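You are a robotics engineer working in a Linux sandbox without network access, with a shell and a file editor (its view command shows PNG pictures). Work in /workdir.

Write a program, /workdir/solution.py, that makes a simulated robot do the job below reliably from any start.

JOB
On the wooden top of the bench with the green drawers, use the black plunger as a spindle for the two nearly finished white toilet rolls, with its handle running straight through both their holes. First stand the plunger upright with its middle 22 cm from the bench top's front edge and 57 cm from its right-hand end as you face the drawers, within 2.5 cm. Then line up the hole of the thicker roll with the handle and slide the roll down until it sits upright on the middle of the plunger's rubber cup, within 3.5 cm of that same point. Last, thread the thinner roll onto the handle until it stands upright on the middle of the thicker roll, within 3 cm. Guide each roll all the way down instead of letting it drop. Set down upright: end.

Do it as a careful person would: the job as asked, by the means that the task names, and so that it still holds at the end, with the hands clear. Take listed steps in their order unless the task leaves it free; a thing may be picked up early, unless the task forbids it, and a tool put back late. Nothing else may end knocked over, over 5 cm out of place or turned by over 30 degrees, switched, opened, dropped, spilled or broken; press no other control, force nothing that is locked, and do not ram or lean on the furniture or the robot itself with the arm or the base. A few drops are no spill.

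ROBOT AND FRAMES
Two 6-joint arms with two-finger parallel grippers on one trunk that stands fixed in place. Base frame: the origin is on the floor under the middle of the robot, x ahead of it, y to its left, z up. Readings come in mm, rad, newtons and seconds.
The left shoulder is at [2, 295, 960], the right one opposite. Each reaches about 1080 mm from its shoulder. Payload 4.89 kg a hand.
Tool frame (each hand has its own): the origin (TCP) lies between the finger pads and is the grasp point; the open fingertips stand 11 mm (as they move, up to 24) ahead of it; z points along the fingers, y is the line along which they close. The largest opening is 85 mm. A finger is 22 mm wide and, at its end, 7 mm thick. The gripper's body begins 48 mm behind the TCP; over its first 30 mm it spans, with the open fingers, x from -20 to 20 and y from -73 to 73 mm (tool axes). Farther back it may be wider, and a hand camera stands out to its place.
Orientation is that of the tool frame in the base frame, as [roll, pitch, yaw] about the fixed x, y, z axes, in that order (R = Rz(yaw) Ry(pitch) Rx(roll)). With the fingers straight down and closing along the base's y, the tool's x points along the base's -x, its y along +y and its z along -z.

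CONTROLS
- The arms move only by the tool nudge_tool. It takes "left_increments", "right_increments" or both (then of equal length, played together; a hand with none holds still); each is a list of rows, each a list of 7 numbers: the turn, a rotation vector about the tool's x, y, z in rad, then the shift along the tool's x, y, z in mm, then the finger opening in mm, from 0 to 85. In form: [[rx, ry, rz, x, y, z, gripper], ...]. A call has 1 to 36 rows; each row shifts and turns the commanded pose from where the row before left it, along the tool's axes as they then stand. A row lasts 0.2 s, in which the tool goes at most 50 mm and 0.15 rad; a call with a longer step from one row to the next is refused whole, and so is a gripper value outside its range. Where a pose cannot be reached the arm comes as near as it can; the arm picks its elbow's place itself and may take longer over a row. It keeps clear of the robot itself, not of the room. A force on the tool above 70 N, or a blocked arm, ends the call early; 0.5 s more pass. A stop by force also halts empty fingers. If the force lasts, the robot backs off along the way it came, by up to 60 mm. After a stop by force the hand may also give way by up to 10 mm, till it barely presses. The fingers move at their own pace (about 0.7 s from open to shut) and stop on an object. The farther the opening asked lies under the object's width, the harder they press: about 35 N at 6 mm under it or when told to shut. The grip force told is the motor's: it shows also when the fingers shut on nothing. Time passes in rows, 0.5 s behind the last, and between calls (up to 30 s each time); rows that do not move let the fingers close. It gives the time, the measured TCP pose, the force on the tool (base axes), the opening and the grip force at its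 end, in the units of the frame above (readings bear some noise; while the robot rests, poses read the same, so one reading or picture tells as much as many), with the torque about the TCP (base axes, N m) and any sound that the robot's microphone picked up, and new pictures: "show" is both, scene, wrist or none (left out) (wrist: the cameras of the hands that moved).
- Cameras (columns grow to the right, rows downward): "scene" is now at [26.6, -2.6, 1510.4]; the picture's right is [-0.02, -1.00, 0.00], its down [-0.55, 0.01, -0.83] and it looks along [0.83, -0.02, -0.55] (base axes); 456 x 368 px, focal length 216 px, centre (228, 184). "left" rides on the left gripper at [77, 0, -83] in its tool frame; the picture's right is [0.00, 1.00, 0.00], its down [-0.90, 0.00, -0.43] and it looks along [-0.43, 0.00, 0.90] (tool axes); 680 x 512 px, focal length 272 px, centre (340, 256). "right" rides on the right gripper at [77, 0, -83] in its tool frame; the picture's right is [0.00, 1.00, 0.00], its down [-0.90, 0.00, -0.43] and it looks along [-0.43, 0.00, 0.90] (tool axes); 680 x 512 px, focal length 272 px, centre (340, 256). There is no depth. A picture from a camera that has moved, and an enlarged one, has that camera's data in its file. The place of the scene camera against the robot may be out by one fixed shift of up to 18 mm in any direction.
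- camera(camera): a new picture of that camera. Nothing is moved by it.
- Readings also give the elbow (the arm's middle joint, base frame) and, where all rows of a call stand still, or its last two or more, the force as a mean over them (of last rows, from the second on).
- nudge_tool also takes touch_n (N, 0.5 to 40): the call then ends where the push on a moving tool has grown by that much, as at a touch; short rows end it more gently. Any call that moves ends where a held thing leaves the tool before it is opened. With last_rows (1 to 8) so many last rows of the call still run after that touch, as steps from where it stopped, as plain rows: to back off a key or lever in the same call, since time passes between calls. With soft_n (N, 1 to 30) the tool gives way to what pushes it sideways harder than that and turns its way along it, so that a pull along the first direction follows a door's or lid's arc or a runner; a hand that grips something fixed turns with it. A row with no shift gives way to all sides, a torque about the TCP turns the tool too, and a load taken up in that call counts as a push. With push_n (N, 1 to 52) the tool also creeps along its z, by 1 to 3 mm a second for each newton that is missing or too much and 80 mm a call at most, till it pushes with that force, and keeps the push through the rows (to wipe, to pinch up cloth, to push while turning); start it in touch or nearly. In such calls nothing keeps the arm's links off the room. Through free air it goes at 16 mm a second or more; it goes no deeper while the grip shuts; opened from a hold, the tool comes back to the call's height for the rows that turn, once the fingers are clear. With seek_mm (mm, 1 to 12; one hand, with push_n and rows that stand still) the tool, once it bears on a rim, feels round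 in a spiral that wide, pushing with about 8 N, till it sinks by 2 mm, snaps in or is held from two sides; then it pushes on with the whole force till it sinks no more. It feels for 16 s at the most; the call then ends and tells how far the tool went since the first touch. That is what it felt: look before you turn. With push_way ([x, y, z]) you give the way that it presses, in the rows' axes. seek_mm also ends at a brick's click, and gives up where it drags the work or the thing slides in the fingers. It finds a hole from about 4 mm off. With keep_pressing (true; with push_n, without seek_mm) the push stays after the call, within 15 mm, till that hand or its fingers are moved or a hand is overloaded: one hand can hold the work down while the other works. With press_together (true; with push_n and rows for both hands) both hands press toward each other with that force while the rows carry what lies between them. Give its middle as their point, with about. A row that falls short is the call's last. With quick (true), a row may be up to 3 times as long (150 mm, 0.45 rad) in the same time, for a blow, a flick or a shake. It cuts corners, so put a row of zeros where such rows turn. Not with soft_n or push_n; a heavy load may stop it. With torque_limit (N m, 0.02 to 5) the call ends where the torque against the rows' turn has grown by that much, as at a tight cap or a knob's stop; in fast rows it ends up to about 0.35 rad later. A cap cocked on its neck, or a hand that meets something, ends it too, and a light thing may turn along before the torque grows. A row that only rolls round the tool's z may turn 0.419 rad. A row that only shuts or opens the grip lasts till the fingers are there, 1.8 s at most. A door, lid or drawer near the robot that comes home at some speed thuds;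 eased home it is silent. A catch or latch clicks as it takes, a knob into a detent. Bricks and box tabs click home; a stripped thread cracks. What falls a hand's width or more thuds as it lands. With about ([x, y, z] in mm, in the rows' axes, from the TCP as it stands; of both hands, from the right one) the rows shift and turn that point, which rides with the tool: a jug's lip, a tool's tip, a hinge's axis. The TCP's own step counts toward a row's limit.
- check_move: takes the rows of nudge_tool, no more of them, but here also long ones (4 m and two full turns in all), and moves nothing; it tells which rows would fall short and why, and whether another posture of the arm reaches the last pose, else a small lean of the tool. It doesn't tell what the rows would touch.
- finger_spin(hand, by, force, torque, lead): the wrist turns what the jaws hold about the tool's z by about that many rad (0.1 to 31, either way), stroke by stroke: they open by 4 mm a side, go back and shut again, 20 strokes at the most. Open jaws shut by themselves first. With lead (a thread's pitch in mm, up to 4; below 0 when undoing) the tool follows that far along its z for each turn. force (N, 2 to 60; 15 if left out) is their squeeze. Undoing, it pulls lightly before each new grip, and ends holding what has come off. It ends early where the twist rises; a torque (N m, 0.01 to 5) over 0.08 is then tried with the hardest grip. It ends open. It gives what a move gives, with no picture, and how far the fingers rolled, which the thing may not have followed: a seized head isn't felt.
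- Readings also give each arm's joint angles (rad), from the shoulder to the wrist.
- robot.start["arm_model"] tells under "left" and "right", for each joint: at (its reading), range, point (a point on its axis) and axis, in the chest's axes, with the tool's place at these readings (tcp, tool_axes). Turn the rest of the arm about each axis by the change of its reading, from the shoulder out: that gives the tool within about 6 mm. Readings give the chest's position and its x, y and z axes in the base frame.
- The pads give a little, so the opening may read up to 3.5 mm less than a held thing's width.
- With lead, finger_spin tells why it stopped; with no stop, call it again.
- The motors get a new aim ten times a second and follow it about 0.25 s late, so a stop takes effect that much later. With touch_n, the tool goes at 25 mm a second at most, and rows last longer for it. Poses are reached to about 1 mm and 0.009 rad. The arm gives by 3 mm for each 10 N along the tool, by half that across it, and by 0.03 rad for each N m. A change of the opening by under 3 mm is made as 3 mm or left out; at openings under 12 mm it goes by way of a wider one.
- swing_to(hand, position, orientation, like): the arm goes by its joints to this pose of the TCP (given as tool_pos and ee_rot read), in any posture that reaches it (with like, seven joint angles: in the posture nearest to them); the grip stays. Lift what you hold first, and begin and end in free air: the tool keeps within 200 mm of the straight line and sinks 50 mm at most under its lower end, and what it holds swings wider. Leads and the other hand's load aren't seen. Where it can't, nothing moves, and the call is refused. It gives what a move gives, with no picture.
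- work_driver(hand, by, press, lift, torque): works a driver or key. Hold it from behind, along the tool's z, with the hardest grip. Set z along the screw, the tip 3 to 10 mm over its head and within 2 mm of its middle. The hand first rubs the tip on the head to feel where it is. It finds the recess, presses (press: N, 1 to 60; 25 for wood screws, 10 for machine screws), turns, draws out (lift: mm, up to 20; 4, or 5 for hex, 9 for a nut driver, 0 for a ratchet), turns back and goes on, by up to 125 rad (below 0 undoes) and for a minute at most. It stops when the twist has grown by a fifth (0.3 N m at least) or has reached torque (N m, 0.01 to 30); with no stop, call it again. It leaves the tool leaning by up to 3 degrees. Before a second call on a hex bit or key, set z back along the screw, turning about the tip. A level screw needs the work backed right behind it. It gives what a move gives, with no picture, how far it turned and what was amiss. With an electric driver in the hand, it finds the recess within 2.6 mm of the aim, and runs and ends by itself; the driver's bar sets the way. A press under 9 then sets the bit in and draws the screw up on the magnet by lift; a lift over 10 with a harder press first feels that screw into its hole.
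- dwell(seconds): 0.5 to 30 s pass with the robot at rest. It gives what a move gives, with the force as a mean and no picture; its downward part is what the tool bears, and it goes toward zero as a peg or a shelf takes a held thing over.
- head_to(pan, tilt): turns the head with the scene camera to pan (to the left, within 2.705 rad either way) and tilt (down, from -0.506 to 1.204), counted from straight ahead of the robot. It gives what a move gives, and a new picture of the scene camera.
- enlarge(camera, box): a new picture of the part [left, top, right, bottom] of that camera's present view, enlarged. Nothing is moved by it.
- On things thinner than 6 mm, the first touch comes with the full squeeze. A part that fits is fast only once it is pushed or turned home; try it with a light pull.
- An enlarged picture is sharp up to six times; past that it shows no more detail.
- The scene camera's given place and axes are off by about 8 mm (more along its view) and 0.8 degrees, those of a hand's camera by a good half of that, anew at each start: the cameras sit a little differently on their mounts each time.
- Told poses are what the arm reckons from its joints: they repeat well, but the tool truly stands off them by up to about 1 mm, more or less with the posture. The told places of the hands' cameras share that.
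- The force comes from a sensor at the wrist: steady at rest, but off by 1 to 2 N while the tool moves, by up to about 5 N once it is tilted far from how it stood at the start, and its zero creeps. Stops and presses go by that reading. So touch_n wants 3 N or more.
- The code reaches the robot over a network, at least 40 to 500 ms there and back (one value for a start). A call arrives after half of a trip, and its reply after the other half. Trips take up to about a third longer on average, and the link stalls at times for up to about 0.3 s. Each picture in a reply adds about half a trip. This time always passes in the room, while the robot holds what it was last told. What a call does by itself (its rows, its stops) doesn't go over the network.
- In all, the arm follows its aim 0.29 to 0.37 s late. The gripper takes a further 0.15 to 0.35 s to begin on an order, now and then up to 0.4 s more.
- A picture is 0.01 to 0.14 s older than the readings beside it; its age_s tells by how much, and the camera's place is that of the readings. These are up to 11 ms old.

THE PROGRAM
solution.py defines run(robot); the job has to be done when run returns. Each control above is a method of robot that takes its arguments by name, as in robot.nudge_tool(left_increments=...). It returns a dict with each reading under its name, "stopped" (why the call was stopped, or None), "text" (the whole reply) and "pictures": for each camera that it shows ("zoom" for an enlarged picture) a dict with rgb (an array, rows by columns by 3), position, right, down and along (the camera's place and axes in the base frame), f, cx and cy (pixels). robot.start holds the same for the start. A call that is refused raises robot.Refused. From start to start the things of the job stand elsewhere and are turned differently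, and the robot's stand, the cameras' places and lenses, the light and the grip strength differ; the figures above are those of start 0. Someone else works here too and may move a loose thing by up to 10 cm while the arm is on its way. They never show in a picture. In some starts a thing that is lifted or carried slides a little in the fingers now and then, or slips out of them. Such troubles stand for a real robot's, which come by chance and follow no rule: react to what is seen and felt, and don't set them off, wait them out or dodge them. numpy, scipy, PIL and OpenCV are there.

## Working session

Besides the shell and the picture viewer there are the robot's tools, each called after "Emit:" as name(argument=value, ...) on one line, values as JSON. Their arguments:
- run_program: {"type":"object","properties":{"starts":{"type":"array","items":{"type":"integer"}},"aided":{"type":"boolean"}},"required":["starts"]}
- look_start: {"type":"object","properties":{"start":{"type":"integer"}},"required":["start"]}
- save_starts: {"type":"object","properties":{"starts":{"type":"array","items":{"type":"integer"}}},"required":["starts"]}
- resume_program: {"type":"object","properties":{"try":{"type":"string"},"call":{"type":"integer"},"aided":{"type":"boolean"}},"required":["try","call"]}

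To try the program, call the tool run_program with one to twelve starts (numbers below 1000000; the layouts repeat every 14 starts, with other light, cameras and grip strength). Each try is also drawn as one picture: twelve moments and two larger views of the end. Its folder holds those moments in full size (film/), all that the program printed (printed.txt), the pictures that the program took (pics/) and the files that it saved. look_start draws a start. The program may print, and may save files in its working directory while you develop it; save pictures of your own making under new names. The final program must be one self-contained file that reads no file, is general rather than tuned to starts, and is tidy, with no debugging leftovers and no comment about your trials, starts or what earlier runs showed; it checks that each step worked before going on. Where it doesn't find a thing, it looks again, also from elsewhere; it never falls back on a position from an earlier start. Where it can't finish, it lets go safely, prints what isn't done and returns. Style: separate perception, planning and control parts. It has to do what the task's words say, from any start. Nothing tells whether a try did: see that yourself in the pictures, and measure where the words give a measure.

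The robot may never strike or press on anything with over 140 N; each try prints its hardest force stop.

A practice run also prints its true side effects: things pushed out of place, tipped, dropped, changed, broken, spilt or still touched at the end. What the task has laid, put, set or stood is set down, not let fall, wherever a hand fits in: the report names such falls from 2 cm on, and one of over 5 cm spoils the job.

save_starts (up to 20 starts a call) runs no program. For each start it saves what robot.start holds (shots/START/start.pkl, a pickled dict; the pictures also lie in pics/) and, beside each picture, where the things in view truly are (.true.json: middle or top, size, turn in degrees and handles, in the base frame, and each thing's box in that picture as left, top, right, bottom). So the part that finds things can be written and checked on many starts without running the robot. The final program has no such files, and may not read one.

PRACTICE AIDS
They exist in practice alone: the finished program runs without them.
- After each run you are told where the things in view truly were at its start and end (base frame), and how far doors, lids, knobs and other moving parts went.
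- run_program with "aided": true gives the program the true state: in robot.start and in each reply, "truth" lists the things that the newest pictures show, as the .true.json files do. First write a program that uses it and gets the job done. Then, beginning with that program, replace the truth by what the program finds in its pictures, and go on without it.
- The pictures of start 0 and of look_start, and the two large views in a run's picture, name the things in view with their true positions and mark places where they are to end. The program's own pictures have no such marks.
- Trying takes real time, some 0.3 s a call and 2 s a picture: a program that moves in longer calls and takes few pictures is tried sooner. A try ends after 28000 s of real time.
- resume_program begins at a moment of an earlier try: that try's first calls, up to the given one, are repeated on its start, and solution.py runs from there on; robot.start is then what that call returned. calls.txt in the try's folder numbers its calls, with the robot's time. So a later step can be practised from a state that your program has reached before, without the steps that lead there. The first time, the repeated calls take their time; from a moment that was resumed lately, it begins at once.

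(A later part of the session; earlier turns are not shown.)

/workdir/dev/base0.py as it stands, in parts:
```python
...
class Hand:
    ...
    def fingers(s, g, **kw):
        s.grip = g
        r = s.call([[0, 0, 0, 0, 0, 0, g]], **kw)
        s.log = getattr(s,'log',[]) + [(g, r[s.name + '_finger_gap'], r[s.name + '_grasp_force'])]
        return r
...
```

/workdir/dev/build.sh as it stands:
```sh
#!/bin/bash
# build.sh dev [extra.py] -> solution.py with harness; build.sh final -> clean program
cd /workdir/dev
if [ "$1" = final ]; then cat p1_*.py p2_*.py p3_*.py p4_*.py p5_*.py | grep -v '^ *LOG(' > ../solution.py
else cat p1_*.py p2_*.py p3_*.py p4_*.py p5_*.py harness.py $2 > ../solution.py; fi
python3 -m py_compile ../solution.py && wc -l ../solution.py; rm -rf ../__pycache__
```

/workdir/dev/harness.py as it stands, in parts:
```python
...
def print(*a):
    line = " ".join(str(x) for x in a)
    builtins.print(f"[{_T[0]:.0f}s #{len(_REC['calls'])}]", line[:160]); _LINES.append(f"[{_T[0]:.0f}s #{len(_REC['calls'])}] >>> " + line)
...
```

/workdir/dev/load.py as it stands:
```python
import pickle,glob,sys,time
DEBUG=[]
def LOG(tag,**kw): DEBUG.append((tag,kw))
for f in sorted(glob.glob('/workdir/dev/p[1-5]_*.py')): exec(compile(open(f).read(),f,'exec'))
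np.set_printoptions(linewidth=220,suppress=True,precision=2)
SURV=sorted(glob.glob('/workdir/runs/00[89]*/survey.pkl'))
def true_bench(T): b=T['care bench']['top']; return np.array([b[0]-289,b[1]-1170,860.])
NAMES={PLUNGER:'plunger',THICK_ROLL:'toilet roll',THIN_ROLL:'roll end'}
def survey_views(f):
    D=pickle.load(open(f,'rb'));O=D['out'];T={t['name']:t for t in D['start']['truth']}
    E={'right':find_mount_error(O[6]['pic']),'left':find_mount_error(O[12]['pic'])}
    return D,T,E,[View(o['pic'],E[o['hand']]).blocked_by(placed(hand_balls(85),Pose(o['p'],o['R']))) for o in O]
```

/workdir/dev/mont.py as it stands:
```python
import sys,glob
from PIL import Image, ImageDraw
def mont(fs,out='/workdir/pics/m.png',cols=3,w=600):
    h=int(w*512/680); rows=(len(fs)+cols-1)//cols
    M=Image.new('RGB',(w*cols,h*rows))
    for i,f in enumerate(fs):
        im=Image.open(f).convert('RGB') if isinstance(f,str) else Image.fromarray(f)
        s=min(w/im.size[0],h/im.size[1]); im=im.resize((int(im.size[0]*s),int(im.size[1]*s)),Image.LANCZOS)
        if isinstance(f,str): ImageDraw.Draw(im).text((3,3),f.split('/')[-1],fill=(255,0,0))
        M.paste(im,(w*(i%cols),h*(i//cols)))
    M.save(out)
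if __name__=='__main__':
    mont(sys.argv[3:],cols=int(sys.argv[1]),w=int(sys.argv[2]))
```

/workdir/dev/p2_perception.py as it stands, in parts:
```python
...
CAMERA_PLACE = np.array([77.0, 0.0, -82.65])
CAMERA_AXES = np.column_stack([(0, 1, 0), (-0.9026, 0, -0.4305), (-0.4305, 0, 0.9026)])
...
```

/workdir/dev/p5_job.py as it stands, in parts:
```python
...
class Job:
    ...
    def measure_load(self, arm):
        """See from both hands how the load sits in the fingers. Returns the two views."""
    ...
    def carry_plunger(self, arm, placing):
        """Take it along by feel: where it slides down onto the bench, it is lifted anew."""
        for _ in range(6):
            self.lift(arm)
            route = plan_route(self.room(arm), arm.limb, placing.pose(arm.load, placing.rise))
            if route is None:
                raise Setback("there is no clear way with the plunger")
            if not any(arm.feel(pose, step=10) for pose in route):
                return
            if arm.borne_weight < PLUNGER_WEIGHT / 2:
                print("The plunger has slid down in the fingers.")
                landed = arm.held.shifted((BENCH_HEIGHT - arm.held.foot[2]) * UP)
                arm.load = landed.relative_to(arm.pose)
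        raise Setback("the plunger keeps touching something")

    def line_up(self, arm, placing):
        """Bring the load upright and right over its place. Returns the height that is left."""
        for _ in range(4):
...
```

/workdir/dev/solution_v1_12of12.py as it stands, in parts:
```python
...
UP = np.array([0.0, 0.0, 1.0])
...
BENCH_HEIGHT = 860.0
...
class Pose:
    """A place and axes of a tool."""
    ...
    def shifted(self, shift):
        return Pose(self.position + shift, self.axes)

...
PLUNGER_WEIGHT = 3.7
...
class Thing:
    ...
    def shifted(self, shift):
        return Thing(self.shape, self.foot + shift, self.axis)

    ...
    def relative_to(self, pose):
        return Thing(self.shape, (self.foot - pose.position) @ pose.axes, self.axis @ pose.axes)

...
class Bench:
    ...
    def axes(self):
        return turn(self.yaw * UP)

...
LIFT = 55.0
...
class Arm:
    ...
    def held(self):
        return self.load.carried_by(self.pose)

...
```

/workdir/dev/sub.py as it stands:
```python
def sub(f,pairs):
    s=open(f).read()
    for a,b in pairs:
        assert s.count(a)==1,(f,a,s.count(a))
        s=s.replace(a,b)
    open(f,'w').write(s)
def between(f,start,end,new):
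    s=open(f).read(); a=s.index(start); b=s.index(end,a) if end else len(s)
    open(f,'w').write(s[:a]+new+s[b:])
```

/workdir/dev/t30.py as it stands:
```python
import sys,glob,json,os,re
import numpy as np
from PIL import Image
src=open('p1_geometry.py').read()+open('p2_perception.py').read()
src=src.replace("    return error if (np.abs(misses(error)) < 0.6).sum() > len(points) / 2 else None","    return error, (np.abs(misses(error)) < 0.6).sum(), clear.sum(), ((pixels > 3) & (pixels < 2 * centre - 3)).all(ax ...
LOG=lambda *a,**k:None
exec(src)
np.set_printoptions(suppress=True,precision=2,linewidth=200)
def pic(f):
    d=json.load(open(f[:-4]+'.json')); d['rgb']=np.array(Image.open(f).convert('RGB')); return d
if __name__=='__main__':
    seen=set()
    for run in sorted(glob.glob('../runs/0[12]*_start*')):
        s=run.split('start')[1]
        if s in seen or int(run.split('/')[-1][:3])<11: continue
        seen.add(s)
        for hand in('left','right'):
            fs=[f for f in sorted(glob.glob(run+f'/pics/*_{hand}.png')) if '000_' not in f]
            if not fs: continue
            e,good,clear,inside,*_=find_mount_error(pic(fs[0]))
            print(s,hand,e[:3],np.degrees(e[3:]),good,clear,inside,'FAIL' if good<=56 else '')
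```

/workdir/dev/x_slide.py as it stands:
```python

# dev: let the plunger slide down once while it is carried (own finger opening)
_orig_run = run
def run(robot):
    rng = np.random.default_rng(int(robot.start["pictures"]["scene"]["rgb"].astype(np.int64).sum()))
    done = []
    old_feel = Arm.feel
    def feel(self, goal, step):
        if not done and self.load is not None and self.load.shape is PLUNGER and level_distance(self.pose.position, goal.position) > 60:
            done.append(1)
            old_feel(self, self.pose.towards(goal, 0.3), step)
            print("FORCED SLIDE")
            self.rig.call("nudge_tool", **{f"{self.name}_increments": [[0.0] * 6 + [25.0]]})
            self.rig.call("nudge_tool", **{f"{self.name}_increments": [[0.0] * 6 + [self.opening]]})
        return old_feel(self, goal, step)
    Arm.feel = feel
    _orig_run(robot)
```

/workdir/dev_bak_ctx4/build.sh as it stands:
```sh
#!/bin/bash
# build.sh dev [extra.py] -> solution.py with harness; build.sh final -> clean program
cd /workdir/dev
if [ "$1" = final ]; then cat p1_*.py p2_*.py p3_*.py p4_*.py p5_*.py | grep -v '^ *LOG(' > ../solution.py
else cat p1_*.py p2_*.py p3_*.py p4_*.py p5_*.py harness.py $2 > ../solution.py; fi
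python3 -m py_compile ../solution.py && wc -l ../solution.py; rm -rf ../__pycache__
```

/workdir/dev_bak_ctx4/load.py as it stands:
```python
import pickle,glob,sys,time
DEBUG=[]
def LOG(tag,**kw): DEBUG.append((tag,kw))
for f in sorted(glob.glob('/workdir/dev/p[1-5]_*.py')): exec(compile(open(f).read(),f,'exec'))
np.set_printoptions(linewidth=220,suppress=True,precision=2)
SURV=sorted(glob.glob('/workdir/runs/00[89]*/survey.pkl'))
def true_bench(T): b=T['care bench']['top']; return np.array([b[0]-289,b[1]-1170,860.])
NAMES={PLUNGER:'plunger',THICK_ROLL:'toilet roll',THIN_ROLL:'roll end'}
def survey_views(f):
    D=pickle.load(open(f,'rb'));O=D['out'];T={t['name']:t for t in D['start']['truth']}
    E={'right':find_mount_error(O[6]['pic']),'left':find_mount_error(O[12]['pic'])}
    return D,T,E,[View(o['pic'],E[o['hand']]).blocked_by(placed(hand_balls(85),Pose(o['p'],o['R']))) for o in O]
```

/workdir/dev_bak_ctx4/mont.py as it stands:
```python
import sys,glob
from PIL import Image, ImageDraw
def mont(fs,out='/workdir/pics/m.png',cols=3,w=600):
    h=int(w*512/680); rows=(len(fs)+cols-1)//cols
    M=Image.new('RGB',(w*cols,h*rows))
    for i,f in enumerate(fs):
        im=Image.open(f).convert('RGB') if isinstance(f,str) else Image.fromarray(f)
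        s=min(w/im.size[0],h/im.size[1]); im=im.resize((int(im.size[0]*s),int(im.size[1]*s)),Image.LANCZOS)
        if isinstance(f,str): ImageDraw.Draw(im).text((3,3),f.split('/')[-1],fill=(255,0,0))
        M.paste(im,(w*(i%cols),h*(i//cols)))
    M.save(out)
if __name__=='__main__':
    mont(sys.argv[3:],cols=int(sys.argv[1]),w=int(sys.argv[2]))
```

```bash
cd /workdir; sed -n 26,75p runs/025_start300/calls.txt | tr '\n' ';'; echo; ls runs/025_start300/pics/*.png | xargs -n1 basename | head -34 | tr '\n' ' '; echo; echo; sed -n 55,130p runs/025_start304/calls.txt | tr '\n' ';'; echo; ls runs/025_start304/pics/*.png | xargs -n1 basename | sed -n 24,70p | tr '\n' ' '; ls runs/025_start304/film
```

```text
26 65.5 s nudge_tool;27 66.0 s camera;28 68.2 s nudge_tool;29 68.7 s camera;30 71.3 s nudge_tool;31 73.4 s nudge_tool;32 74.9 s nudge_tool;33 79.5 s nudge_tool;34 81.4 s nudge_tool;35 83.1 s nudge_tool;36 84.8 s nudge_tool;37 86.4 s nudge_tool;38 88.1 s nudge_tool;39 88.7 s camera;40 89.5 s camera;41 93.6 s nudge_tool;42 95.2 s nudge_tool;43 97.9 s nudge_tool;44 98.4 s camera;45 99.2 s camera;46 107.7 s nudge_tool;47 108.2 s camera;48 109.0 s camera;49 112.8 s nudge_tool;50 116.3 s nudge_tool;51 118.9 s nudge_tool;52 124.1 s nudge_tool;53 126.7 s dwell;54 130.9 s nudge_tool;55 131.3 s camera;56 135.0 s nudge_tool;57 135.5 s camera;58 139.5 s nudge_tool;59 140.0 s camera;60 143.8 s nudge_tool;61 144.3 s camera;62 150.9 s nudge_tool;63 151.4 s camera;64 154.6 s nudge_tool;65 155.0 s camera;66 158.2 s nudge_tool;67 161.5 s nudge_tool;68 170.0 s nudge_tool;69 174.1 s nudge_tool;70 174.6 s camera;71 177.1 s nudge_tool;72 177.5 s camera;73 179.8 s nudge_tool;74 180.3 s camera;75 182.6 s nudge_tool;
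000_left.png 000_right.png 000_scene.png 002_left.png 005_right.png 007_right.png 010_right.png 013_left.png 015_left.png 018_right.png 020_right.png 027_left.png 030_left.png 032_left.png 035_left.png 037_left.png 050_left.png 051_right.png 056_left.png 057_right.png 061_left.png 062_right.png 072_right.png 074_right.png 077_left.png 079_left.png 082_right.png 084_right.png 091_right.png 093_right.png 096_right.png 098_right.png 100_right.png 104_left.png 

55 142.7 s camera;56 145.2 s nudge_tool;57 145.6 s camera;58 147.9 s nudge_tool;59 148.3 s camera;60 150.6 s nudge_tool;61 151.0 s camera;62 153.3 s nudge_tool;63 153.7 s camera;64 156.6 s nudge_tool;65 158.8 s nudge_tool;66 159.3 s camera;67 161.4 s nudge_tool;68 165.6 s nudge_tool;69 171.9 s nudge_tool;70 175.5 s nudge_tool;71 175.9 s camera;72 176.6 s camera;73 179.7 s nudge_tool;74 180.2 s camera;75 180.9 s camera;76 187.7 s nudge_tool;77 194.6 s nudge_tool;78 196.2 s nudge_tool;79 196.6 s camera;80 197.3 s camera;81 199.5 s nudge_tool;82 200.0 s camera;83 200.7 s camera;84 208.6 s nudge_tool;85 209.2 s camera;86 209.9 s camera;87 212.3 s nudge_tool;88 215.8 s nudge_tool;89 218.6 s nudge_tool;90 223.8 s nudge_tool;91 226.2 s dwell;92 230.4 s nudge_tool;93 230.8 s camera;94 234.5 s nudge_tool;95 235.0 s camera;96 239.4 s nudge_tool;97 239.8 s camera;98 243.7 s nudge_tool;99 244.1 s camera;100 251.0 s nudge_tool;101 251.5 s camera;102 254.6 s nudge_tool;103 255.1 s camera;104 258.4 s nudge_tool;105 267.3 s nudge_tool;106 271.6 s nudge_tool;107 272.0 s camera;108 274.3 s nudge_tool;109 274.8 s camera;110 277.0 s nudge_tool;111 277.4 s camera;112 279.7 s nudge_tool;113 280.2 s camera;114 282.5 s nudge_tool;115 283.0 s camera;116 284.8 s nudge_tool;117 287.5 s nudge_tool;118 289.6 s nudge_tool;119 290.1 s camera;120 292.1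 s nudge_tool;121 298.5 s nudge_tool;122 301.9 s nudge_tool;123 302.3 s camera;124 303.0 s camera;125 305.2 s nudge_tool;126 305.7 s camera;127 306.4 s camera;128 308.6 s nudge_tool;129 309.1 s camera;130 309.8 s camera;
061_left.png 064_right.png 066_right.png 072_right.png 074_right.png 077_right.png 079_right.png 081_right.png 085_left.png 092_right.png 093_left.png 095_right.png 096_left.png 101_right.png 102_left.png 105_right.png 106_left.png 108_right.png 109_left.png 118_right.png 120_right.png 123_left.png 125_left.png 127_right.png 130_right.png 135_left.png 137_left.png 139_left.png 141_left.png 143_left.png 148_right.png 152_left.png 153_right.png 156_left.png 157_right.png 159_left.png 160_right.png 162_left.png 163_right.png 166_left.png 167_right.png 169_left.png 170_right.png 172_left.png 173_right.png 178_right.png 180_right.png 00_0s.png
01_34s.png
02_56s.png
03_90s.png
04_111s.png
05_148s.png
06_176s.png
07_224s.png
08_272s.png
09_339s.png
10_401s.png
11_473s.pngxargs: basename: terminated by signal 13
```

View /workdir/runs/025_start304/film.png

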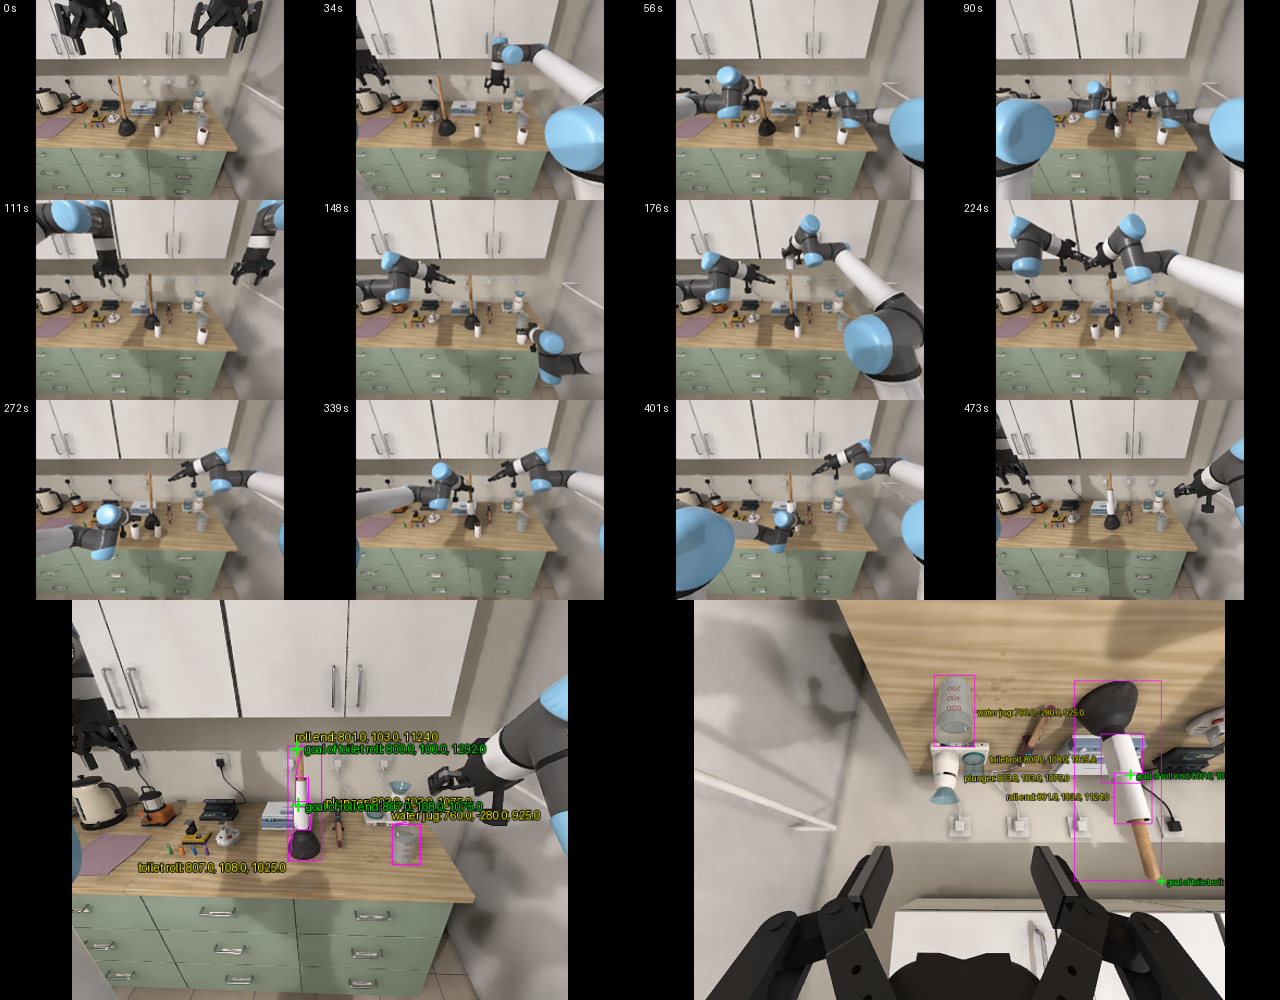

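```bash
cd /workdir; A=runs/025_start304/pics; B=runs/025_start300/pics; python3 dev/mont.py 4 450 $A/092_right.png $A/093_left.png $A/095_right.png $A/096_left.png $B/050_left.png $B/051_right.png $B/056_left.png $B/057_right.png; cat > dev/t34.py <<'EOF'
from t30 import pic
from load import *
def tool(p):
    R=Rotation.from_matrix(np.column_stack([p[n] for n in('right','down','along')])).as_matrix()@Rotation.from_matrix(CAMERA_AXES).as_matrix().T
    return Pose(np.array(p['position'])-R@CAMERA_PLACE,R)
for f in sys.argv[1:]:
    t=tool(pic(f)); print(f[-28:],t.position,t.axes[:,2],t.axes[:,1])
EOF
cd dev; python3 t34.py ../$A/081_right.png ../$A/092_right.png ../$A/095_right.png ../$A/101_right.png ../$B/037_left.png ../$B/050_left.png ../$B/056_left.png ../$B/061_left.png
```

```text
_start304/pics/081_right.png [ 648.1  -249.41  931.38] [ 0.85  0.   -0.53] [-0.  1. -0.]
_start304/pics/092_right.png [ 809.56  103.96 1394.6 ] [ 0.74  0.42 -0.53] [-0.5   0.87  0.  ]
_start304/pics/095_right.png [ 813.38  106.95 1393.78] [ 0.69  0.41 -0.6 ] [-0.5   0.86  0.01]
_start304/pics/101_right.png [684.15 227.74 988.12] [ 0.59  0.6  -0.54] [-0.71  0.7   0.  ]
5_start300/pics/037_left.png [ 733.43  190.32 1089.32] [ 0.74 -0.2  -0.65] [ 0.26  0.97 -0.  ]
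5_start300/pics/050_left.png [ 766.15   95.02 1147.08] [ 0.7  -0.3  -0.64] [0.4  0.91 0.02]
5_start300/pics/056_left.png [ 809.09  -11.17 1197.28] [ 0.69 -0.4  -0.61] [0.5  0.87 0.  ]
5_start300/pics/061_left.png [ 810.28  -11.59 1147.54] [ 0.69 -0.4  -0.61] [0.5  0.87 0.  ]
```

View /workdir/pics/m.png

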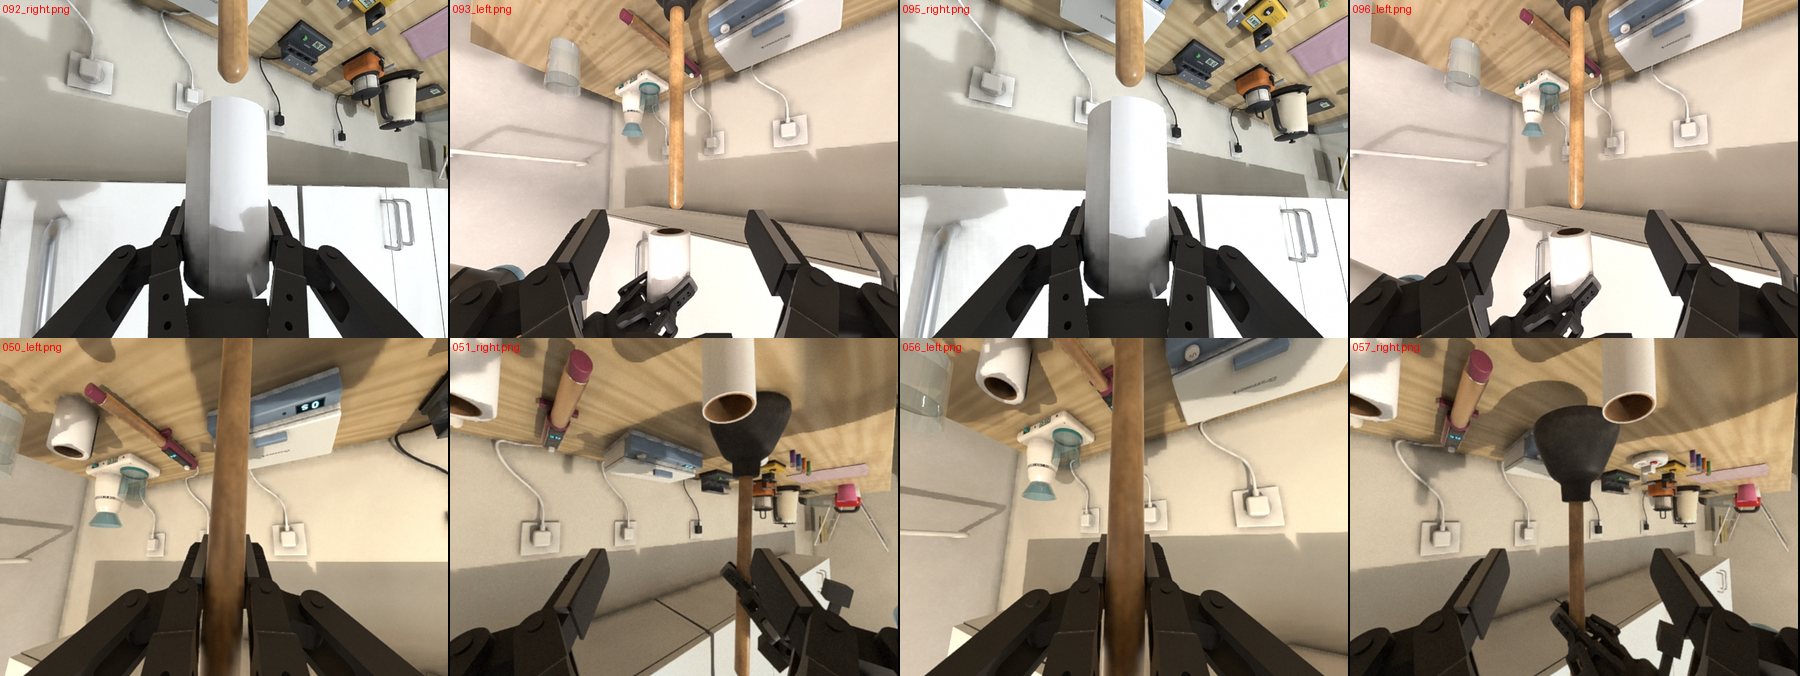

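```bash
cd /workdir; cmp solution.py dev/solution_v2.py; cat > solution.py <<'EOF'
def run(robot):
    s = robot.start
    print(s.get("stopped"))
    for k in s:
        if k.startswith(("left_", "right_")) and any(w in k for w in ("tool_pos", "ee_rot", "ft_force", "torque", "gap", "joint")):
            print(k, s[k])
    print([l for l in s.get("text", "").splitlines() if ":" not in l or len(l) > 90][:4])
EOF
```

```text
(no output)
```

Emit:
resume_program(try="025_start304", call=73)

```text
start 304: the program ran to its end; ended at 180 s after 0 calls; force stops 0; side effects: thin roll is still touched; picture: runs/026_start304/film.png
truly, at the start (base frame, mm): plunger middle [730.0, 290.0, 1075.0], turned 180.0 degrees; care bench top [869.0, 700.0, 860.0], turned -90.0 degrees; toilet roll middle [634.0, -250.0, 909.0], turned -90.0 degrees; roll end middle [680.0, 50.0, 910.0], turned 180.0 degrees
truly, at the end (base frame, mm): plunger middle [803.0, 103.0, 1075.0], turned 165.0 degrees; care bench top [869.0, 700.0, 860.0], turned -90.0 degrees; toilet roll middle [801.0, 98.0, 1372.0], turned -60.0 degrees; roll end middle [680.0, 50.0, 910.0], turned 180.0 degrees; medicine cupboard left door middle [929.0, 134.0, 1729.0], turned to 0.0 degrees (shut 0.0, open 100.0)
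truly, parts that move: sanitiser box lid turns from 0 (shut) to 105 (open) degrees: -0 at the start, -0 to -0 on the way, -0 at the end; water alarm cover turns from 0 (shut) to 110 (open) degrees: -0 at the start, -0 to -0 on the way, -0 at the end; water alarm test button slides from 0 (shut) to 3 (open) mm: -0 at the start, -0 to -0 on the way, -0 at the end; battery tester test button slides from 0 (shut) to 3 (open) mm: -0 at the start, -0 to -0 on the way, -0 at the end; battery tester cover turns from 0 (shut) to 110 (open) degrees: -0 at the start, -0 to -0 on the way, -0 at the end; gifts drawer slides from 0 (shut) to 350 (open) mm: 0 at the start, 0 to 0 on the way, 0 at the end; medicine cupboard left door turns from 0 (shut) to 100 (open) degrees: 0 at the start, 0 to 0 on the way, 0 at the end; medicine cupboard right door turns from 0 (shut) to 100 (open) degrees: 0 at the start, 0 to 0 on the way, 0 at the end
None
left_tool_pos [674.8, 210.1, 1282.2]
left_ee_rot [-3.135, 1.044, 2.447]
left_ft_force [1.1, -0.2, 1.0]
left_wrist_torque [0.02, 0.16, -0.16]
left_finger_gap 85.3
left_joint angles [-0.133, -0.03, 0.0, 1.745, 2.573, 0.876, -0.503]
right_tool_pos [807.4, 104.2, 1394.9]
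right_ee_rot [3.126, 0.933, -2.627]
right_ft_force [0.1, -1.0, -1.1]
right_wrist_torque [0.16, -0.02, 0.17]
right_finger_gap 50.8
right_joint angles [0.445, 0.881, 0.0, 0.066, 1.88, 1.499, -0.042]
['right hand out of reach, approached as far as the arm can: row 3 (row 3: joint 3 at its end (1 is at the shoulder); short by 4.0 mm and 0.052 rad)']
```

Emit:
resume_program(try="025_start300", call=30)

```text
start 300: the program ran to its end; ended at 71 s after 0 calls; force stops 0; side effects: plunger is still touched; picture: runs/027_start300/film.png
truly, at the start (base frame, mm): plunger middle [730.0, 190.0, 1075.0], turned 180.0 degrees; care bench top [869.0, 600.0, 860.0], turned -90.0 degrees; toilet roll middle [823.0, -232.0, 909.0], turned 107.0 degrees; roll end middle [680.0, -50.0, 910.0], turned 180.0 degrees; battery middle [760.0, 390.0, 885.0], turned 180.0 degrees
truly, at the end (base frame, mm): plunger middle [730.0, 190.0, 1075.0], turned -180.0 degrees; toilet roll middle [823.0, -232.0, 909.0], turned 107.0 degrees; roll end middle [680.0, -50.0, 910.0], turned 180.0 degrees; water alarm test button middle [840.0, 326.0, 889.0], slid to -0.0 (shut 0.0, open 3.0); water alarm cover middle [876.0, 360.0, 940.0], turned to -0.0 degrees (shut 0.0, open 110.0); battery middle [760.0, 390.0, 885.0], turned 180.0 degrees; water alarm middle [860.0, 340.0, 899.0], turned -90.0 degrees; battery middle [760.0, 440.0, 885.0], turned 180.0 degrees; water jug middle [760.0, -380.0, 925.0], turned -90.0 degrees; sanitiser box start button middle [950.0, 20.0, 908.0], slid to -0.0 (shut 0.0, open 3.0); sanitiser box lid middle [1029.0, 100.0, 919.0], turned to -0.0 degrees (shut 0.0, open 105.0); battery tester test button middle [840.0, 460.0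, 887.0], slid to -0.0 (shut 0.0, open 3.0); sanitiser box middle [1015.0, 100.0, 886.0], turned -90.0 degrees; curling wand middle [935.0, -140.0, 881.0], turned -90.0 degrees; battery middle [760.0, 490.0, 885.0], turned 180.0 degrees; battery tester cover middle [876.0, 508.0, 938.0], turned to -0.0 degrees (shut 0.0, open 110.0)
truly, parts that move: face steamer switch slides from 0 (shut) to 16 (open) mm: 0 at the start, 0 to 0 on the way, 0 at the end; sanitiser box lid turns from 0 (shut) to 105 (open) degrees: -0 at the start, -0 to -0 on the way, -0 at the end; water alarm cover turns from 0 (shut) to 110 (open) degrees: -0 at the start, -0 to -0 on the way, -0 at the end; water alarm test button slides from 0 (shut) to 3 (open) mm: -0 at the start, -0 to -0 on the way, -0 at the end; battery tester test button slides from 0 (shut) to 3 (open) mm: -0 at the start, -0 to -0 on the way, -0 at the end; battery tester cover turns from 0 (shut) to 110 (open) degrees: -0 at the start, -0 to -0 on the way, -0 at the end; sanitiser box start button slides from 0 (shut) to 3 (open) mm: -0 at the start, -0 to -0 on the way, -0 at the end
None
left_tool_pos [732.2, 190.3, 1090.3]
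left_ee_rot [3.138, 0.87, 2.875]
left_ft_force [-0.1, -2.8, -0.1]
left_wrist_torque [0.1, 0.02, 0.09]
left_finger_gap 18.3
left_joint angles [0.096, 0.255, 0.0, 1.854, 2.971, 1.443, -0.112]
right_tool_pos [671.2, -113.1, 1081.9]
right_ee_rot [3.14, 1.049, -2.447]
right_ft_force [1.3, -0.2, -0.2]
right_wrist_torque [0.02, 0.09, 0.12]
right_finger_gap 85.2
right_joint angles [0.084, 0.248, 0.0, 2.018, 3.222, 1.047, -0.337]
[]
```

Emit:
resume_program(try="025_start300", call=33)

```text
start 300: the program ran to its end; ended at 85 s after 0 calls; force stops 0; side effects: plunger is still touched; picture: runs/028_start300/film.png
truly, at the start (base frame, mm): plunger middle [730.0, 190.0, 1075.0], turned 180.0 degrees; care bench top [869.0, 600.0, 860.0], turned -90.0 degrees; toilet roll middle [823.0, -232.0, 909.0], turned 107.0 degrees; roll end middle [680.0, -50.0, 910.0], turned 180.0 degrees; battery middle [760.0, 390.0, 885.0], turned 180.0 degrees
truly, at the end (base frame, mm): plunger middle [797.0, -3.0, 1130.0], turned 166.0 degrees; care bench top [869.0, 600.0, 860.0], turned -90.0 degrees; toilet roll middle [823.0, -232.0, 909.0], turned 107.0 degrees; roll end middle [680.0, -50.0, 910.0], turned 180.0 degrees; sanitiser box start button middle [950.0, 20.0, 908.0], slid to -0.0 (shut 0.0, open 3.0); sanitiser box lid middle [1029.0, 100.0, 919.0], turned to -0.0 degrees (shut 0.0, open 105.0); curling wand middle [935.0, -140.0, 881.0], turned -90.0 degrees; sanitiser box middle [1015.0, 100.0, 886.0], turned -90.0 degrees; curling wand switch middle [1050.0, -140.0, 904.0], slid to 0.0 (shut 0.0, open 26.0); sanitiser box plug middle [1189.0, 100.0, 1100.0], turned -90.0 degrees; curling wand plug middle [1189.0, -140.0, 1100.0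], turned -90.0 degrees; water alarm test button middle [840.0, 326.0, 889.0], slid to -0.0 (shut 0.0, open 3.0); water alarm cover middle [876.0, 360.0, 940.0], turned to -0.0 degrees (shut 0.0, open 110.0); sanitiser box cord middle [1170.0, 62.0, 930.0]; water alarm middle [860.0, 340.0, 899.0], turned -90.0 degrees
truly, parts that move: water alarm test button slides from 0 (shut) to 3 (open) mm: -0 at the start, -0 to -0 on the way, -0 at the end; water alarm cover turns from 0 (shut) to 110 (open) degrees: -0 at the start, -0 to -0 on the way, -0 at the end; sanitiser box start button slides from 0 (shut) to 3 (open) mm: -0 at the start, -0 to -0 on the way, -0 at the end; sanitiser box lid turns from 0 (shut) to 105 (open) degrees: -0 at the start, -0 to -0 on the way, -0 at the end; battery tester cover turns from 0 (shut) to 110 (open) degrees: -0 at the start, -0 to -0 on the way, -0 at the end; curling wand switch slides from 0 (shut) to 26 (open) mm: 0 at the start, 0 to 0 on the way, 0 at the end
None
left_tool_pos [799.0, -3.5, 1145.5]
left_ee_rot [3.138, 0.87, 2.62]
left_ft_force [0.2, -0.9, -5.0]
left_wrist_torque [-0.01, -0.16, 0.02]
left_finger_gap 18.0
left_joint angles [0.319, 0.517, 0.0, 1.321, 2.697, 1.421, -0.133]
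right_tool_pos [671.1, -113.2, 1081.8]
right_ee_rot [3.14, 1.049, -2.447]
right_ft_force [0.9, -0.1, -0.1]
right_wrist_torque [0.02, 0.08, 0.09]
right_finger_gap 85.2
right_joint angles [0.084, 0.248, 0.0, 2.018, 3.224, 1.047, -0.337]
[]
```

Emit:
resume_program(try="025_start300", call=35)

```text
start 300: the program ran to its end; ended at 81 s after 0 calls; force stops 0; side effects: plunger is still touched; picture: runs/029_start300/film.png
truly, at the start (base frame, mm): plunger middle [730.0, 190.0, 1075.0], turned 180.0 degrees; care bench top [869.0, 600.0, 860.0], turned -90.0 degrees; toilet roll middle [823.0, -232.0, 909.0], turned 107.0 degrees; roll end middle [680.0, -50.0, 910.0], turned 180.0 degrees; battery middle [760.0, 390.0, 885.0], turned 180.0 degrees
truly, at the end (base frame, mm): plunger middle [739.0, 170.0, 1075.0], turned 172.0 degrees; care bench top [869.0, 600.0, 860.0], turned -90.0 degrees; toilet roll middle [823.0, -232.0, 909.0], turned 107.0 degrees; roll end middle [680.0, -50.0, 910.0], turned 180.0 degrees; water alarm cover middle [876.0, 360.0, 940.0], turned to -0.0 degrees (shut 0.0, open 110.0); water alarm test button middle [840.0, 326.0, 889.0], slid to -0.0 (shut 0.0, open 3.0); battery middle [760.0, 390.0, 885.0], turned 180.0 degrees; water alarm middle [860.0, 340.0, 899.0], turned -90.0 degrees; sanitiser box start button middle [950.0, 20.0, 908.0], slid to -0.0 (shut 0.0, open 3.0); curling wand middle [935.0, -140.0, 881.0], turned -90.0 degrees; sanitiser box lid middle [1029.0, 100.0, 919.0], turned to -0.0 degrees (shut 0.0, open 105.0); battery middle [760.0, 440.0, 885.0], turned 180.0 degrees; sanitiser box middle [1015.0, 100.0, 886.0], turned -90.0 degrees; battery middle [760.0, 490.0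, 885.0], turned 180.0 degrees; curling wand switch middle [1050.0, -140.0, 904.0], slid to 0.0 (shut 0.0, open 26.0); battery tester middle [859.0, 480.0, 898.0], turned -90.0 degrees
truly, parts that move: water alarm test button slides from 0 (shut) to 3 (open) mm: -0 at the start, -0 to -0 on the way, -0 at the end; water alarm cover turns from 0 (shut) to 110 (open) degrees: -0 at the start, -0 to -0 on the way, -0 at the end; sanitiser box start button slides from 0 (shut) to 3 (open) mm: -0 at the start, -0 to -0 on the way, -0 at the end; sanitiser box lid turns from 0 (shut) to 105 (open) degrees: -0 at the start, -0 to -0 on the way, -0 at the end; battery tester cover turns from 0 (shut) to 110 (open) degrees: -0 at the start, -0 to -0 on the way, -0 at the end; curling wand switch slides from 0 (shut) to 26 (open) mm: 0 at the start, 0 to 0 on the way, 0 at the end
stopped in row 2 (left hand): the force on the tool changed by as much as was asked; the commanded pose now lies on the row's line, as far along as the tool got
left_tool_pos [739.8, 169.8, 1146.1]
left_ee_rot [-3.142, 0.873, 2.835]
left_ft_force [0.5, -2.2, -3.6]
left_wrist_torque [0.07, -0.12, 0.13]
left_finger_gap 18.0
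left_joint angles [0.117, 0.225, 0.0, 1.735, 2.824, 1.426, -0.122]
right_tool_pos [671.2, -113.4, 1081.8]
right_ee_rot [3.138, 1.049, -2.447]
right_ft_force [1.0, -0.1, -0.8]
right_wrist_torque [0.05, 0.02, 0.07]
right_finger_gap 85.2
right_joint angles [0.084, 0.248, 0.0, 2.018, 3.224, 1.047, -0.337]
["stopped in row 2 (left hand): the force on the tool changed by as much as was asked; the commanded pose now lies on the row's line, as far along as the tool got"]
```

Emit:
resume_program(try="025_start300", call=38)

```text
start 300: the program ran to its end; ended at 86 s after 0 calls; force stops 0; side effects: plunger is still touched; picture: runs/030_start300/film.png
truly, at the start (base frame, mm): plunger middle [730.0, 190.0, 1075.0], turned 180.0 degrees; care bench top [869.0, 600.0, 860.0], turned -90.0 degrees; toilet roll middle [823.0, -232.0, 909.0], turned 107.0 degrees; roll end middle [680.0, -50.0, 910.0], turned 180.0 degrees; battery middle [760.0, 390.0, 885.0], turned 180.0 degrees
truly, at the end (base frame, mm): plunger middle [746.0, 152.0, 1076.0], turned 169.0 degrees; care bench top [869.0, 600.0, 860.0], turned -90.0 degrees; toilet roll middle [823.0, -232.0, 909.0], turned 107.0 degrees; roll end middle [680.0, -50.0, 910.0], turned 180.0 degrees; water alarm cover middle [876.0, 360.0, 940.0], turned to -0.0 degrees (shut 0.0, open 110.0); water alarm test button middle [840.0, 326.0, 889.0], slid to -0.0 (shut 0.0, open 3.0); sanitiser box start button middle [950.0, 20.0, 908.0], slid to -0.0 (shut 0.0, open 3.0); water alarm middle [860.0, 340.0, 899.0], turned -90.0 degrees; battery middle [760.0, 390.0, 885.0], turned 180.0 degrees; curling wand middle [935.0, -140.0, 881.0], turned -90.0 degrees; sanitiser box lid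 middle [1029.0, 100.0, 919.0], turned to -0.0 degrees (shut 0.0, open 105.0); sanitiser box middle [1015.0, 100.0, 886.0], turned -90.0 degrees; battery middle [760.0, 440.0, 885.0], turned 180.0 degrees; curling wand switch middle [1050.0, -140.0, 904.0], slid to 0.0 (shut 0.0, open 26.0); battery middle [760.0, 490.0, 885.0], turned 180.0 degrees; battery tester cover middle [876.0, 508.0, 938.0], turned to -0.0 degrees (shut 0.0, open 110.0)
truly, parts that move: water alarm cover turns from 0 (shut) to 110 (open) degrees: -0 at the start, -0 to -0 on the way, -0 at the end; water alarm test button slides from 0 (shut) to 3 (open) mm: -0 at the start, -0 to -0 on the way, -0 at the end; sanitiser box start button slides from 0 (shut) to 3 (open) mm: -0 at the start, -0 to -0 on the way, -0 at the end; sanitiser box lid turns from 0 (shut) to 105 (open) degrees: -0 at the start, -0 to -0 on the way, -0 at the end; curling wand switch slides from 0 (shut) to 26 (open) mm: 0 at the start, 0 to 0 on the way, 0 at the end; battery tester cover turns from 0 (shut) to 110 (open) degrees: -0 at the start, -0 to -0 on the way, -0 at the end
stopped in row 2 (left hand): the force on the tool changed by as much as was asked; the commanded pose now lies on the row's line, as far along as the tool got
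left_tool_pos [747.6, 151.5, 1146.2]
left_ee_rot [-3.142, 0.873, 2.794]
left_ft_force [0.8, -1.8, -4.1]
left_wrist_torque [0.02, -0.17, 0.07]
left_finger_gap 18.0
left_joint angles [0.136, 0.255, 0.0, 1.696, 2.813, 1.41, -0.136]
right_tool_pos [671.2, -113.3, 1081.8]
right_ee_rot [3.138, 1.049, -2.447]
right_ft_force [0.8, -0.1, -1.0]
right_wrist_torque [0.08, -0.02, 0.06]
right_finger_gap 85.2
right_joint angles [0.084, 0.248, 0.0, 2.018, 3.224, 1.047, -0.337]
["stopped in row 2 (left hand): the force on the tool changed by as much as was asked; the commanded pose now lies on the row's line, as far along as the tool got"]
```

```bash
cd /workdir/dev; python3 - <<'EOF'
from sub import sub
sub('p5_job.py',[
('''            if arm.borne_weight < PLUNGER_WEIGHT / 2:
                print("The plunger has slid down in the fingers.")
                landed = arm.held.shifted((BENCH_HEIGHT - arm.held.foot[2]) * UP)
                arm.load = landed.relative_to(arm.pose)
''','''            if arm.borne_weight < PLUNGER_WEIGHT / 2:
                landed = arm.held.shifted((BENCH_HEIGHT - arm.held.foot[2]) * UP)
                arm.load = landed.relative_to(arm.pose)
            else:
                self.measure_load(arm)
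            if arm.held.foot[2] < BENCH_HEIGHT + LIFT / 3:
                print("The plunger has slid down in the fingers.")
'''),
])
EOF
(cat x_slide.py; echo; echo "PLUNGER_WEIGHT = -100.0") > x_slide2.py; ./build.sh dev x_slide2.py
```

```text
1817 ../solution.py
```

Emit:
run_program(starts=[300,108,3,4], aided=true)

```text
start 300: the program ran to its end; ended at 377 s after 159 calls; force stops 0; side effects: none; picture: runs/031_start300/film.png
truly, at the start (base frame, mm): plunger middle [730.0, 190.0, 1075.0], turned 180.0 degrees; care bench top [869.0, 600.0, 860.0], turned -90.0 degrees; toilet roll middle [823.0, -232.0, 909.0], turned 107.0 degrees; roll end middle [680.0, -50.0, 910.0], turned 180.0 degrees; battery middle [760.0, 390.0, 885.0], turned 180.0 degrees
truly, at the end (base frame, mm): plunger middle [798.0, -5.0, 1075.0], turned 163.0 degrees; care bench top [869.0, 600.0, 860.0], turned -90.0 degrees; toilet roll middle [797.0, -1.0, 1025.0], turned 139.0 degrees; roll end middle [799.0, -5.0, 1124.0], turned 174.0 degrees
truly, parts that move: sanitiser box start button slides from 0 (shut) to 3 (open) mm: -0 at the start, -0 to -0 on the way, -0 at the end; face steamer switch slides from 0 (shut) to 16 (open) mm: 0 at the start, 0 to 0 on the way, 0 at the end; sanitiser box lid turns from 0 (shut) to 105 (open) degrees: -0 at the start, -0 to -0 on the way, -0 at the end; water alarm cover turns from 0 (shut) to 110 (open) degrees: -0 at the start, -0 to -0 on the way, -0 at the end; water alarm test button slides from 0 (shut) to 3 (open) mm: -0 at the start, -0 to -0 on the way, -0 at the end; battery tester test button slides from 0 (shut) to 3 (open) mm: -0 at the start, -0 to -0 on the way, -0 at the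 end; battery tester cover turns from 0 (shut) to 110 (open) degrees: -0 at the start, -0 to -0 on the way, -0 at the end; curling wand switch slides from 0 (shut) to 26 (open) mm: 0 at the start, 0 to 0 on the way, 0 at the end
[45s #18] Standing the plunger on its spot.
[78s #32] FORCED SLIDE
[84s #37] The plunger has slid down in the fingers.
[154s #61] Threading the thicker roll.
[265s #110] Threading the thinner roll.
[377s #159] Done: the plunger stands 2 mm from its spot, with both rolls on it.

start 108: the program ran to its end; ended at 320 s after 163 calls; force stops 0; side effects: none; picture: runs/031_start108/film.png
truly, at the start (base frame, mm): plunger middle [730.0, 290.0, 1075.0], turned 180.0 degrees; care bench top [869.0, 700.0, 860.0], turned -90.0 degrees; toilet roll middle [634.0, -250.0, 909.0], turned -90.0 degrees; roll end middle [680.0, 50.0, 910.0], turned 180.0 degrees
truly, at the end (base frame, mm): plunger middle [797.0, 96.0, 1075.0], turned 165.0 degrees; care bench top [869.0, 700.0, 860.0], turned -90.0 degrees; toilet roll middle [801.0, 93.0, 1025.0], turned -65.0 degrees; roll end middle [796.0, 97.0, 1124.0], turned 179.0 degrees
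truly, parts that move: sanitiser box start button slides from 0 (shut) to 3 (open) mm: -0 at the start, -0 to -0 on the way, -0 at the end; face steamer switch slides from 0 (shut) to 16 (open) mm: 0 at the start, 0 to 0 on the way, 0 at the end; curling wand switch slides from 0 (shut) to 26 (open) mm: 0 at the start, 0 to 0 on the way, 0 at the end; sanitiser box lid turns from 0 (shut) to 105 (open) degrees: -0 at the start, -0 to -0 on the way, -0 at the end; water alarm cover turns from 0 (shut) to 110 (open) degrees: -0 at the start, -0 to -0 on the way, -0 at the end; water alarm test button slides from 0 (shut) to 3 (open) mm: -0 at the start, -0 to -0 on the way, -0 at the end; battery tester test button slides from 0 (shut) to 3 (open) mm: -0 at the start, -0 to -0 on the way, -0 at the end; gifts drawer slides from 0 (shut) to 350 (open) mm: 0 at the start, 0 to 0 on the way, 0 at the end
[36s #17] Standing the plunger on its spot.
[65s #32] FORCED SLIDE
[69s #37] The plunger has slid down in the fingers.
[128s #60] Threading the thicker roll.
[233s #120] Threading the thinner roll.
[320s #163] Done: the plunger stands 4 mm from its spot, with both rolls on it.

start 3: the program ran to its end; ended at 293 s after 153 calls; force stops 0; side effects: none; picture: runs/031_start3/film.png
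truly, at the start (base frame, mm): plunger middle [718.0, 286.0, 1075.0], turned -2.0 degrees; care bench top [869.0, 600.0, 860.0], turned -90.0 degrees; toilet roll middle [691.0, -190.0, 909.0], turned -107.0 degrees; roll end middle [668.0, -68.0, 910.0], turned -131.0 degrees
truly, at the end (base frame, mm): plunger middle [799.0, -3.0, 1075.0], turned -33.0 degrees; care bench top [869.0, 600.0, 860.0], turned -90.0 degrees; toilet roll middle [801.0, -2.0, 1025.0], turned -107.0 degrees; roll end middle [799.0, -3.0, 1124.0], turned -132.0 degrees
truly, parts that move: sanitiser box start button slides from 0 (shut) to 3 (open) mm: -0 at the start, -0 to -0 on the way, -0 at the end; face steamer switch slides from 0 (shut) to 16 (open) mm: 0 at the start, 0 to 0 on the way, 0 at the end; sanitiser box lid turns from 0 (shut) to 105 (open) degrees: -0 at the start, -0 to -0 on the way, -0 at the end; water alarm cover turns from 0 (shut) to 110 (open) degrees: -0 at the start, -0 to -0 on the way, -0 at the end; water alarm test button slides from 0 (shut) to 3 (open) mm: -0 at the start, -0 to -0 on the way, -0 at the end; battery tester test button slides from 0 (shut) to 3 (open) mm: -0 at the start, -0 to -0 on the way, -0 at the end; battery tester cover turns from 0 (shut) to 110 (open) degrees: -0 at the start, -0 to -0 on the way, -0 at the end; curling wand switch slides from 0 (shut) to 26 (open) mm: 0 at the start, 0 to 0 on the way, 0 at the end
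[36s #18] Standing the plunger on its spot.
[65s #34] FORCED SLIDE
[69s #39] The plunger has slid down in the fingers.
[128s #63] Threading the thicker roll.
[213s #110] Threading the thinner roll.
[293s #153] Done: the plunger stands 1 mm from its spot, with both rolls on it.

start 4: the program ran to its end; ended at 303 s after 158 calls; force stops 0; side effects: none; picture: runs/031_start4/film.png
truly, at the start (base frame, mm): plunger middle [796.0, 177.0, 1075.0], turned 21.0 degrees; care bench top [919.0, 600.0, 860.0], turned -90.0 degrees; toilet roll middle [746.0, -252.0, 909.0], turned -46.0 degrees; roll end middle [730.0, -50.0, 910.0], turned 180.0 degrees
truly, at the end (base frame, mm): plunger middle [851.0, 2.0, 1075.0], turned 20.0 degrees; care bench top [919.0, 600.0, 860.0], turned -90.0 degrees; toilet roll middle [849.0, 2.0, 1025.0], turned -30.0 degrees; roll end middle [852.0, 3.0, 1124.0], turned 180.0 degrees
truly, parts that move: sanitiser box start button slides from 0 (shut) to 3 (open) mm: -0 at the start, -0 to -0 on the way, -0 at the end; face steamer switch slides from 0 (shut) to 16 (open) mm: 0 at the start, 0 to 0 on the way, 0 at the end; curling wand switch slides from 0 (shut) to 26 (open) mm: 0 at the start, 0 to 0 on the way, 0 at the end; sanitiser box lid turns from 0 (shut) to 105 (open) degrees: -0 at the start, -0 to -0 on the way, -0 at the end; water alarm cover turns from 0 (shut) to 110 (open) degrees: -0 at the start, -0 to -0 on the way, -0 at the end; water alarm test button slides from 0 (shut) to 3 (open) mm: -0 at the start, -0 to -0 on the way, -0 at the end; battery tester test button slides from 0 (shut) to 3 (open) mm: -0 at the start, -0 to -0 on the way, -0 at the end; battery tester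 cover turns from 0 (shut) to 110 (open) degrees: -0 at the start, -0 to -0 on the way, -0 at the end
[36s #18] Standing the plunger on its spot.
[65s #33] FORCED SLIDE
[69s #38] The plunger has slid down in the fingers.
[130s #65] Threading the thicker roll.
[220s #115] Threading the thinner roll.
[303s #158] Done: the plunger stands 4 mm from its spot, with both rolls on it.
```

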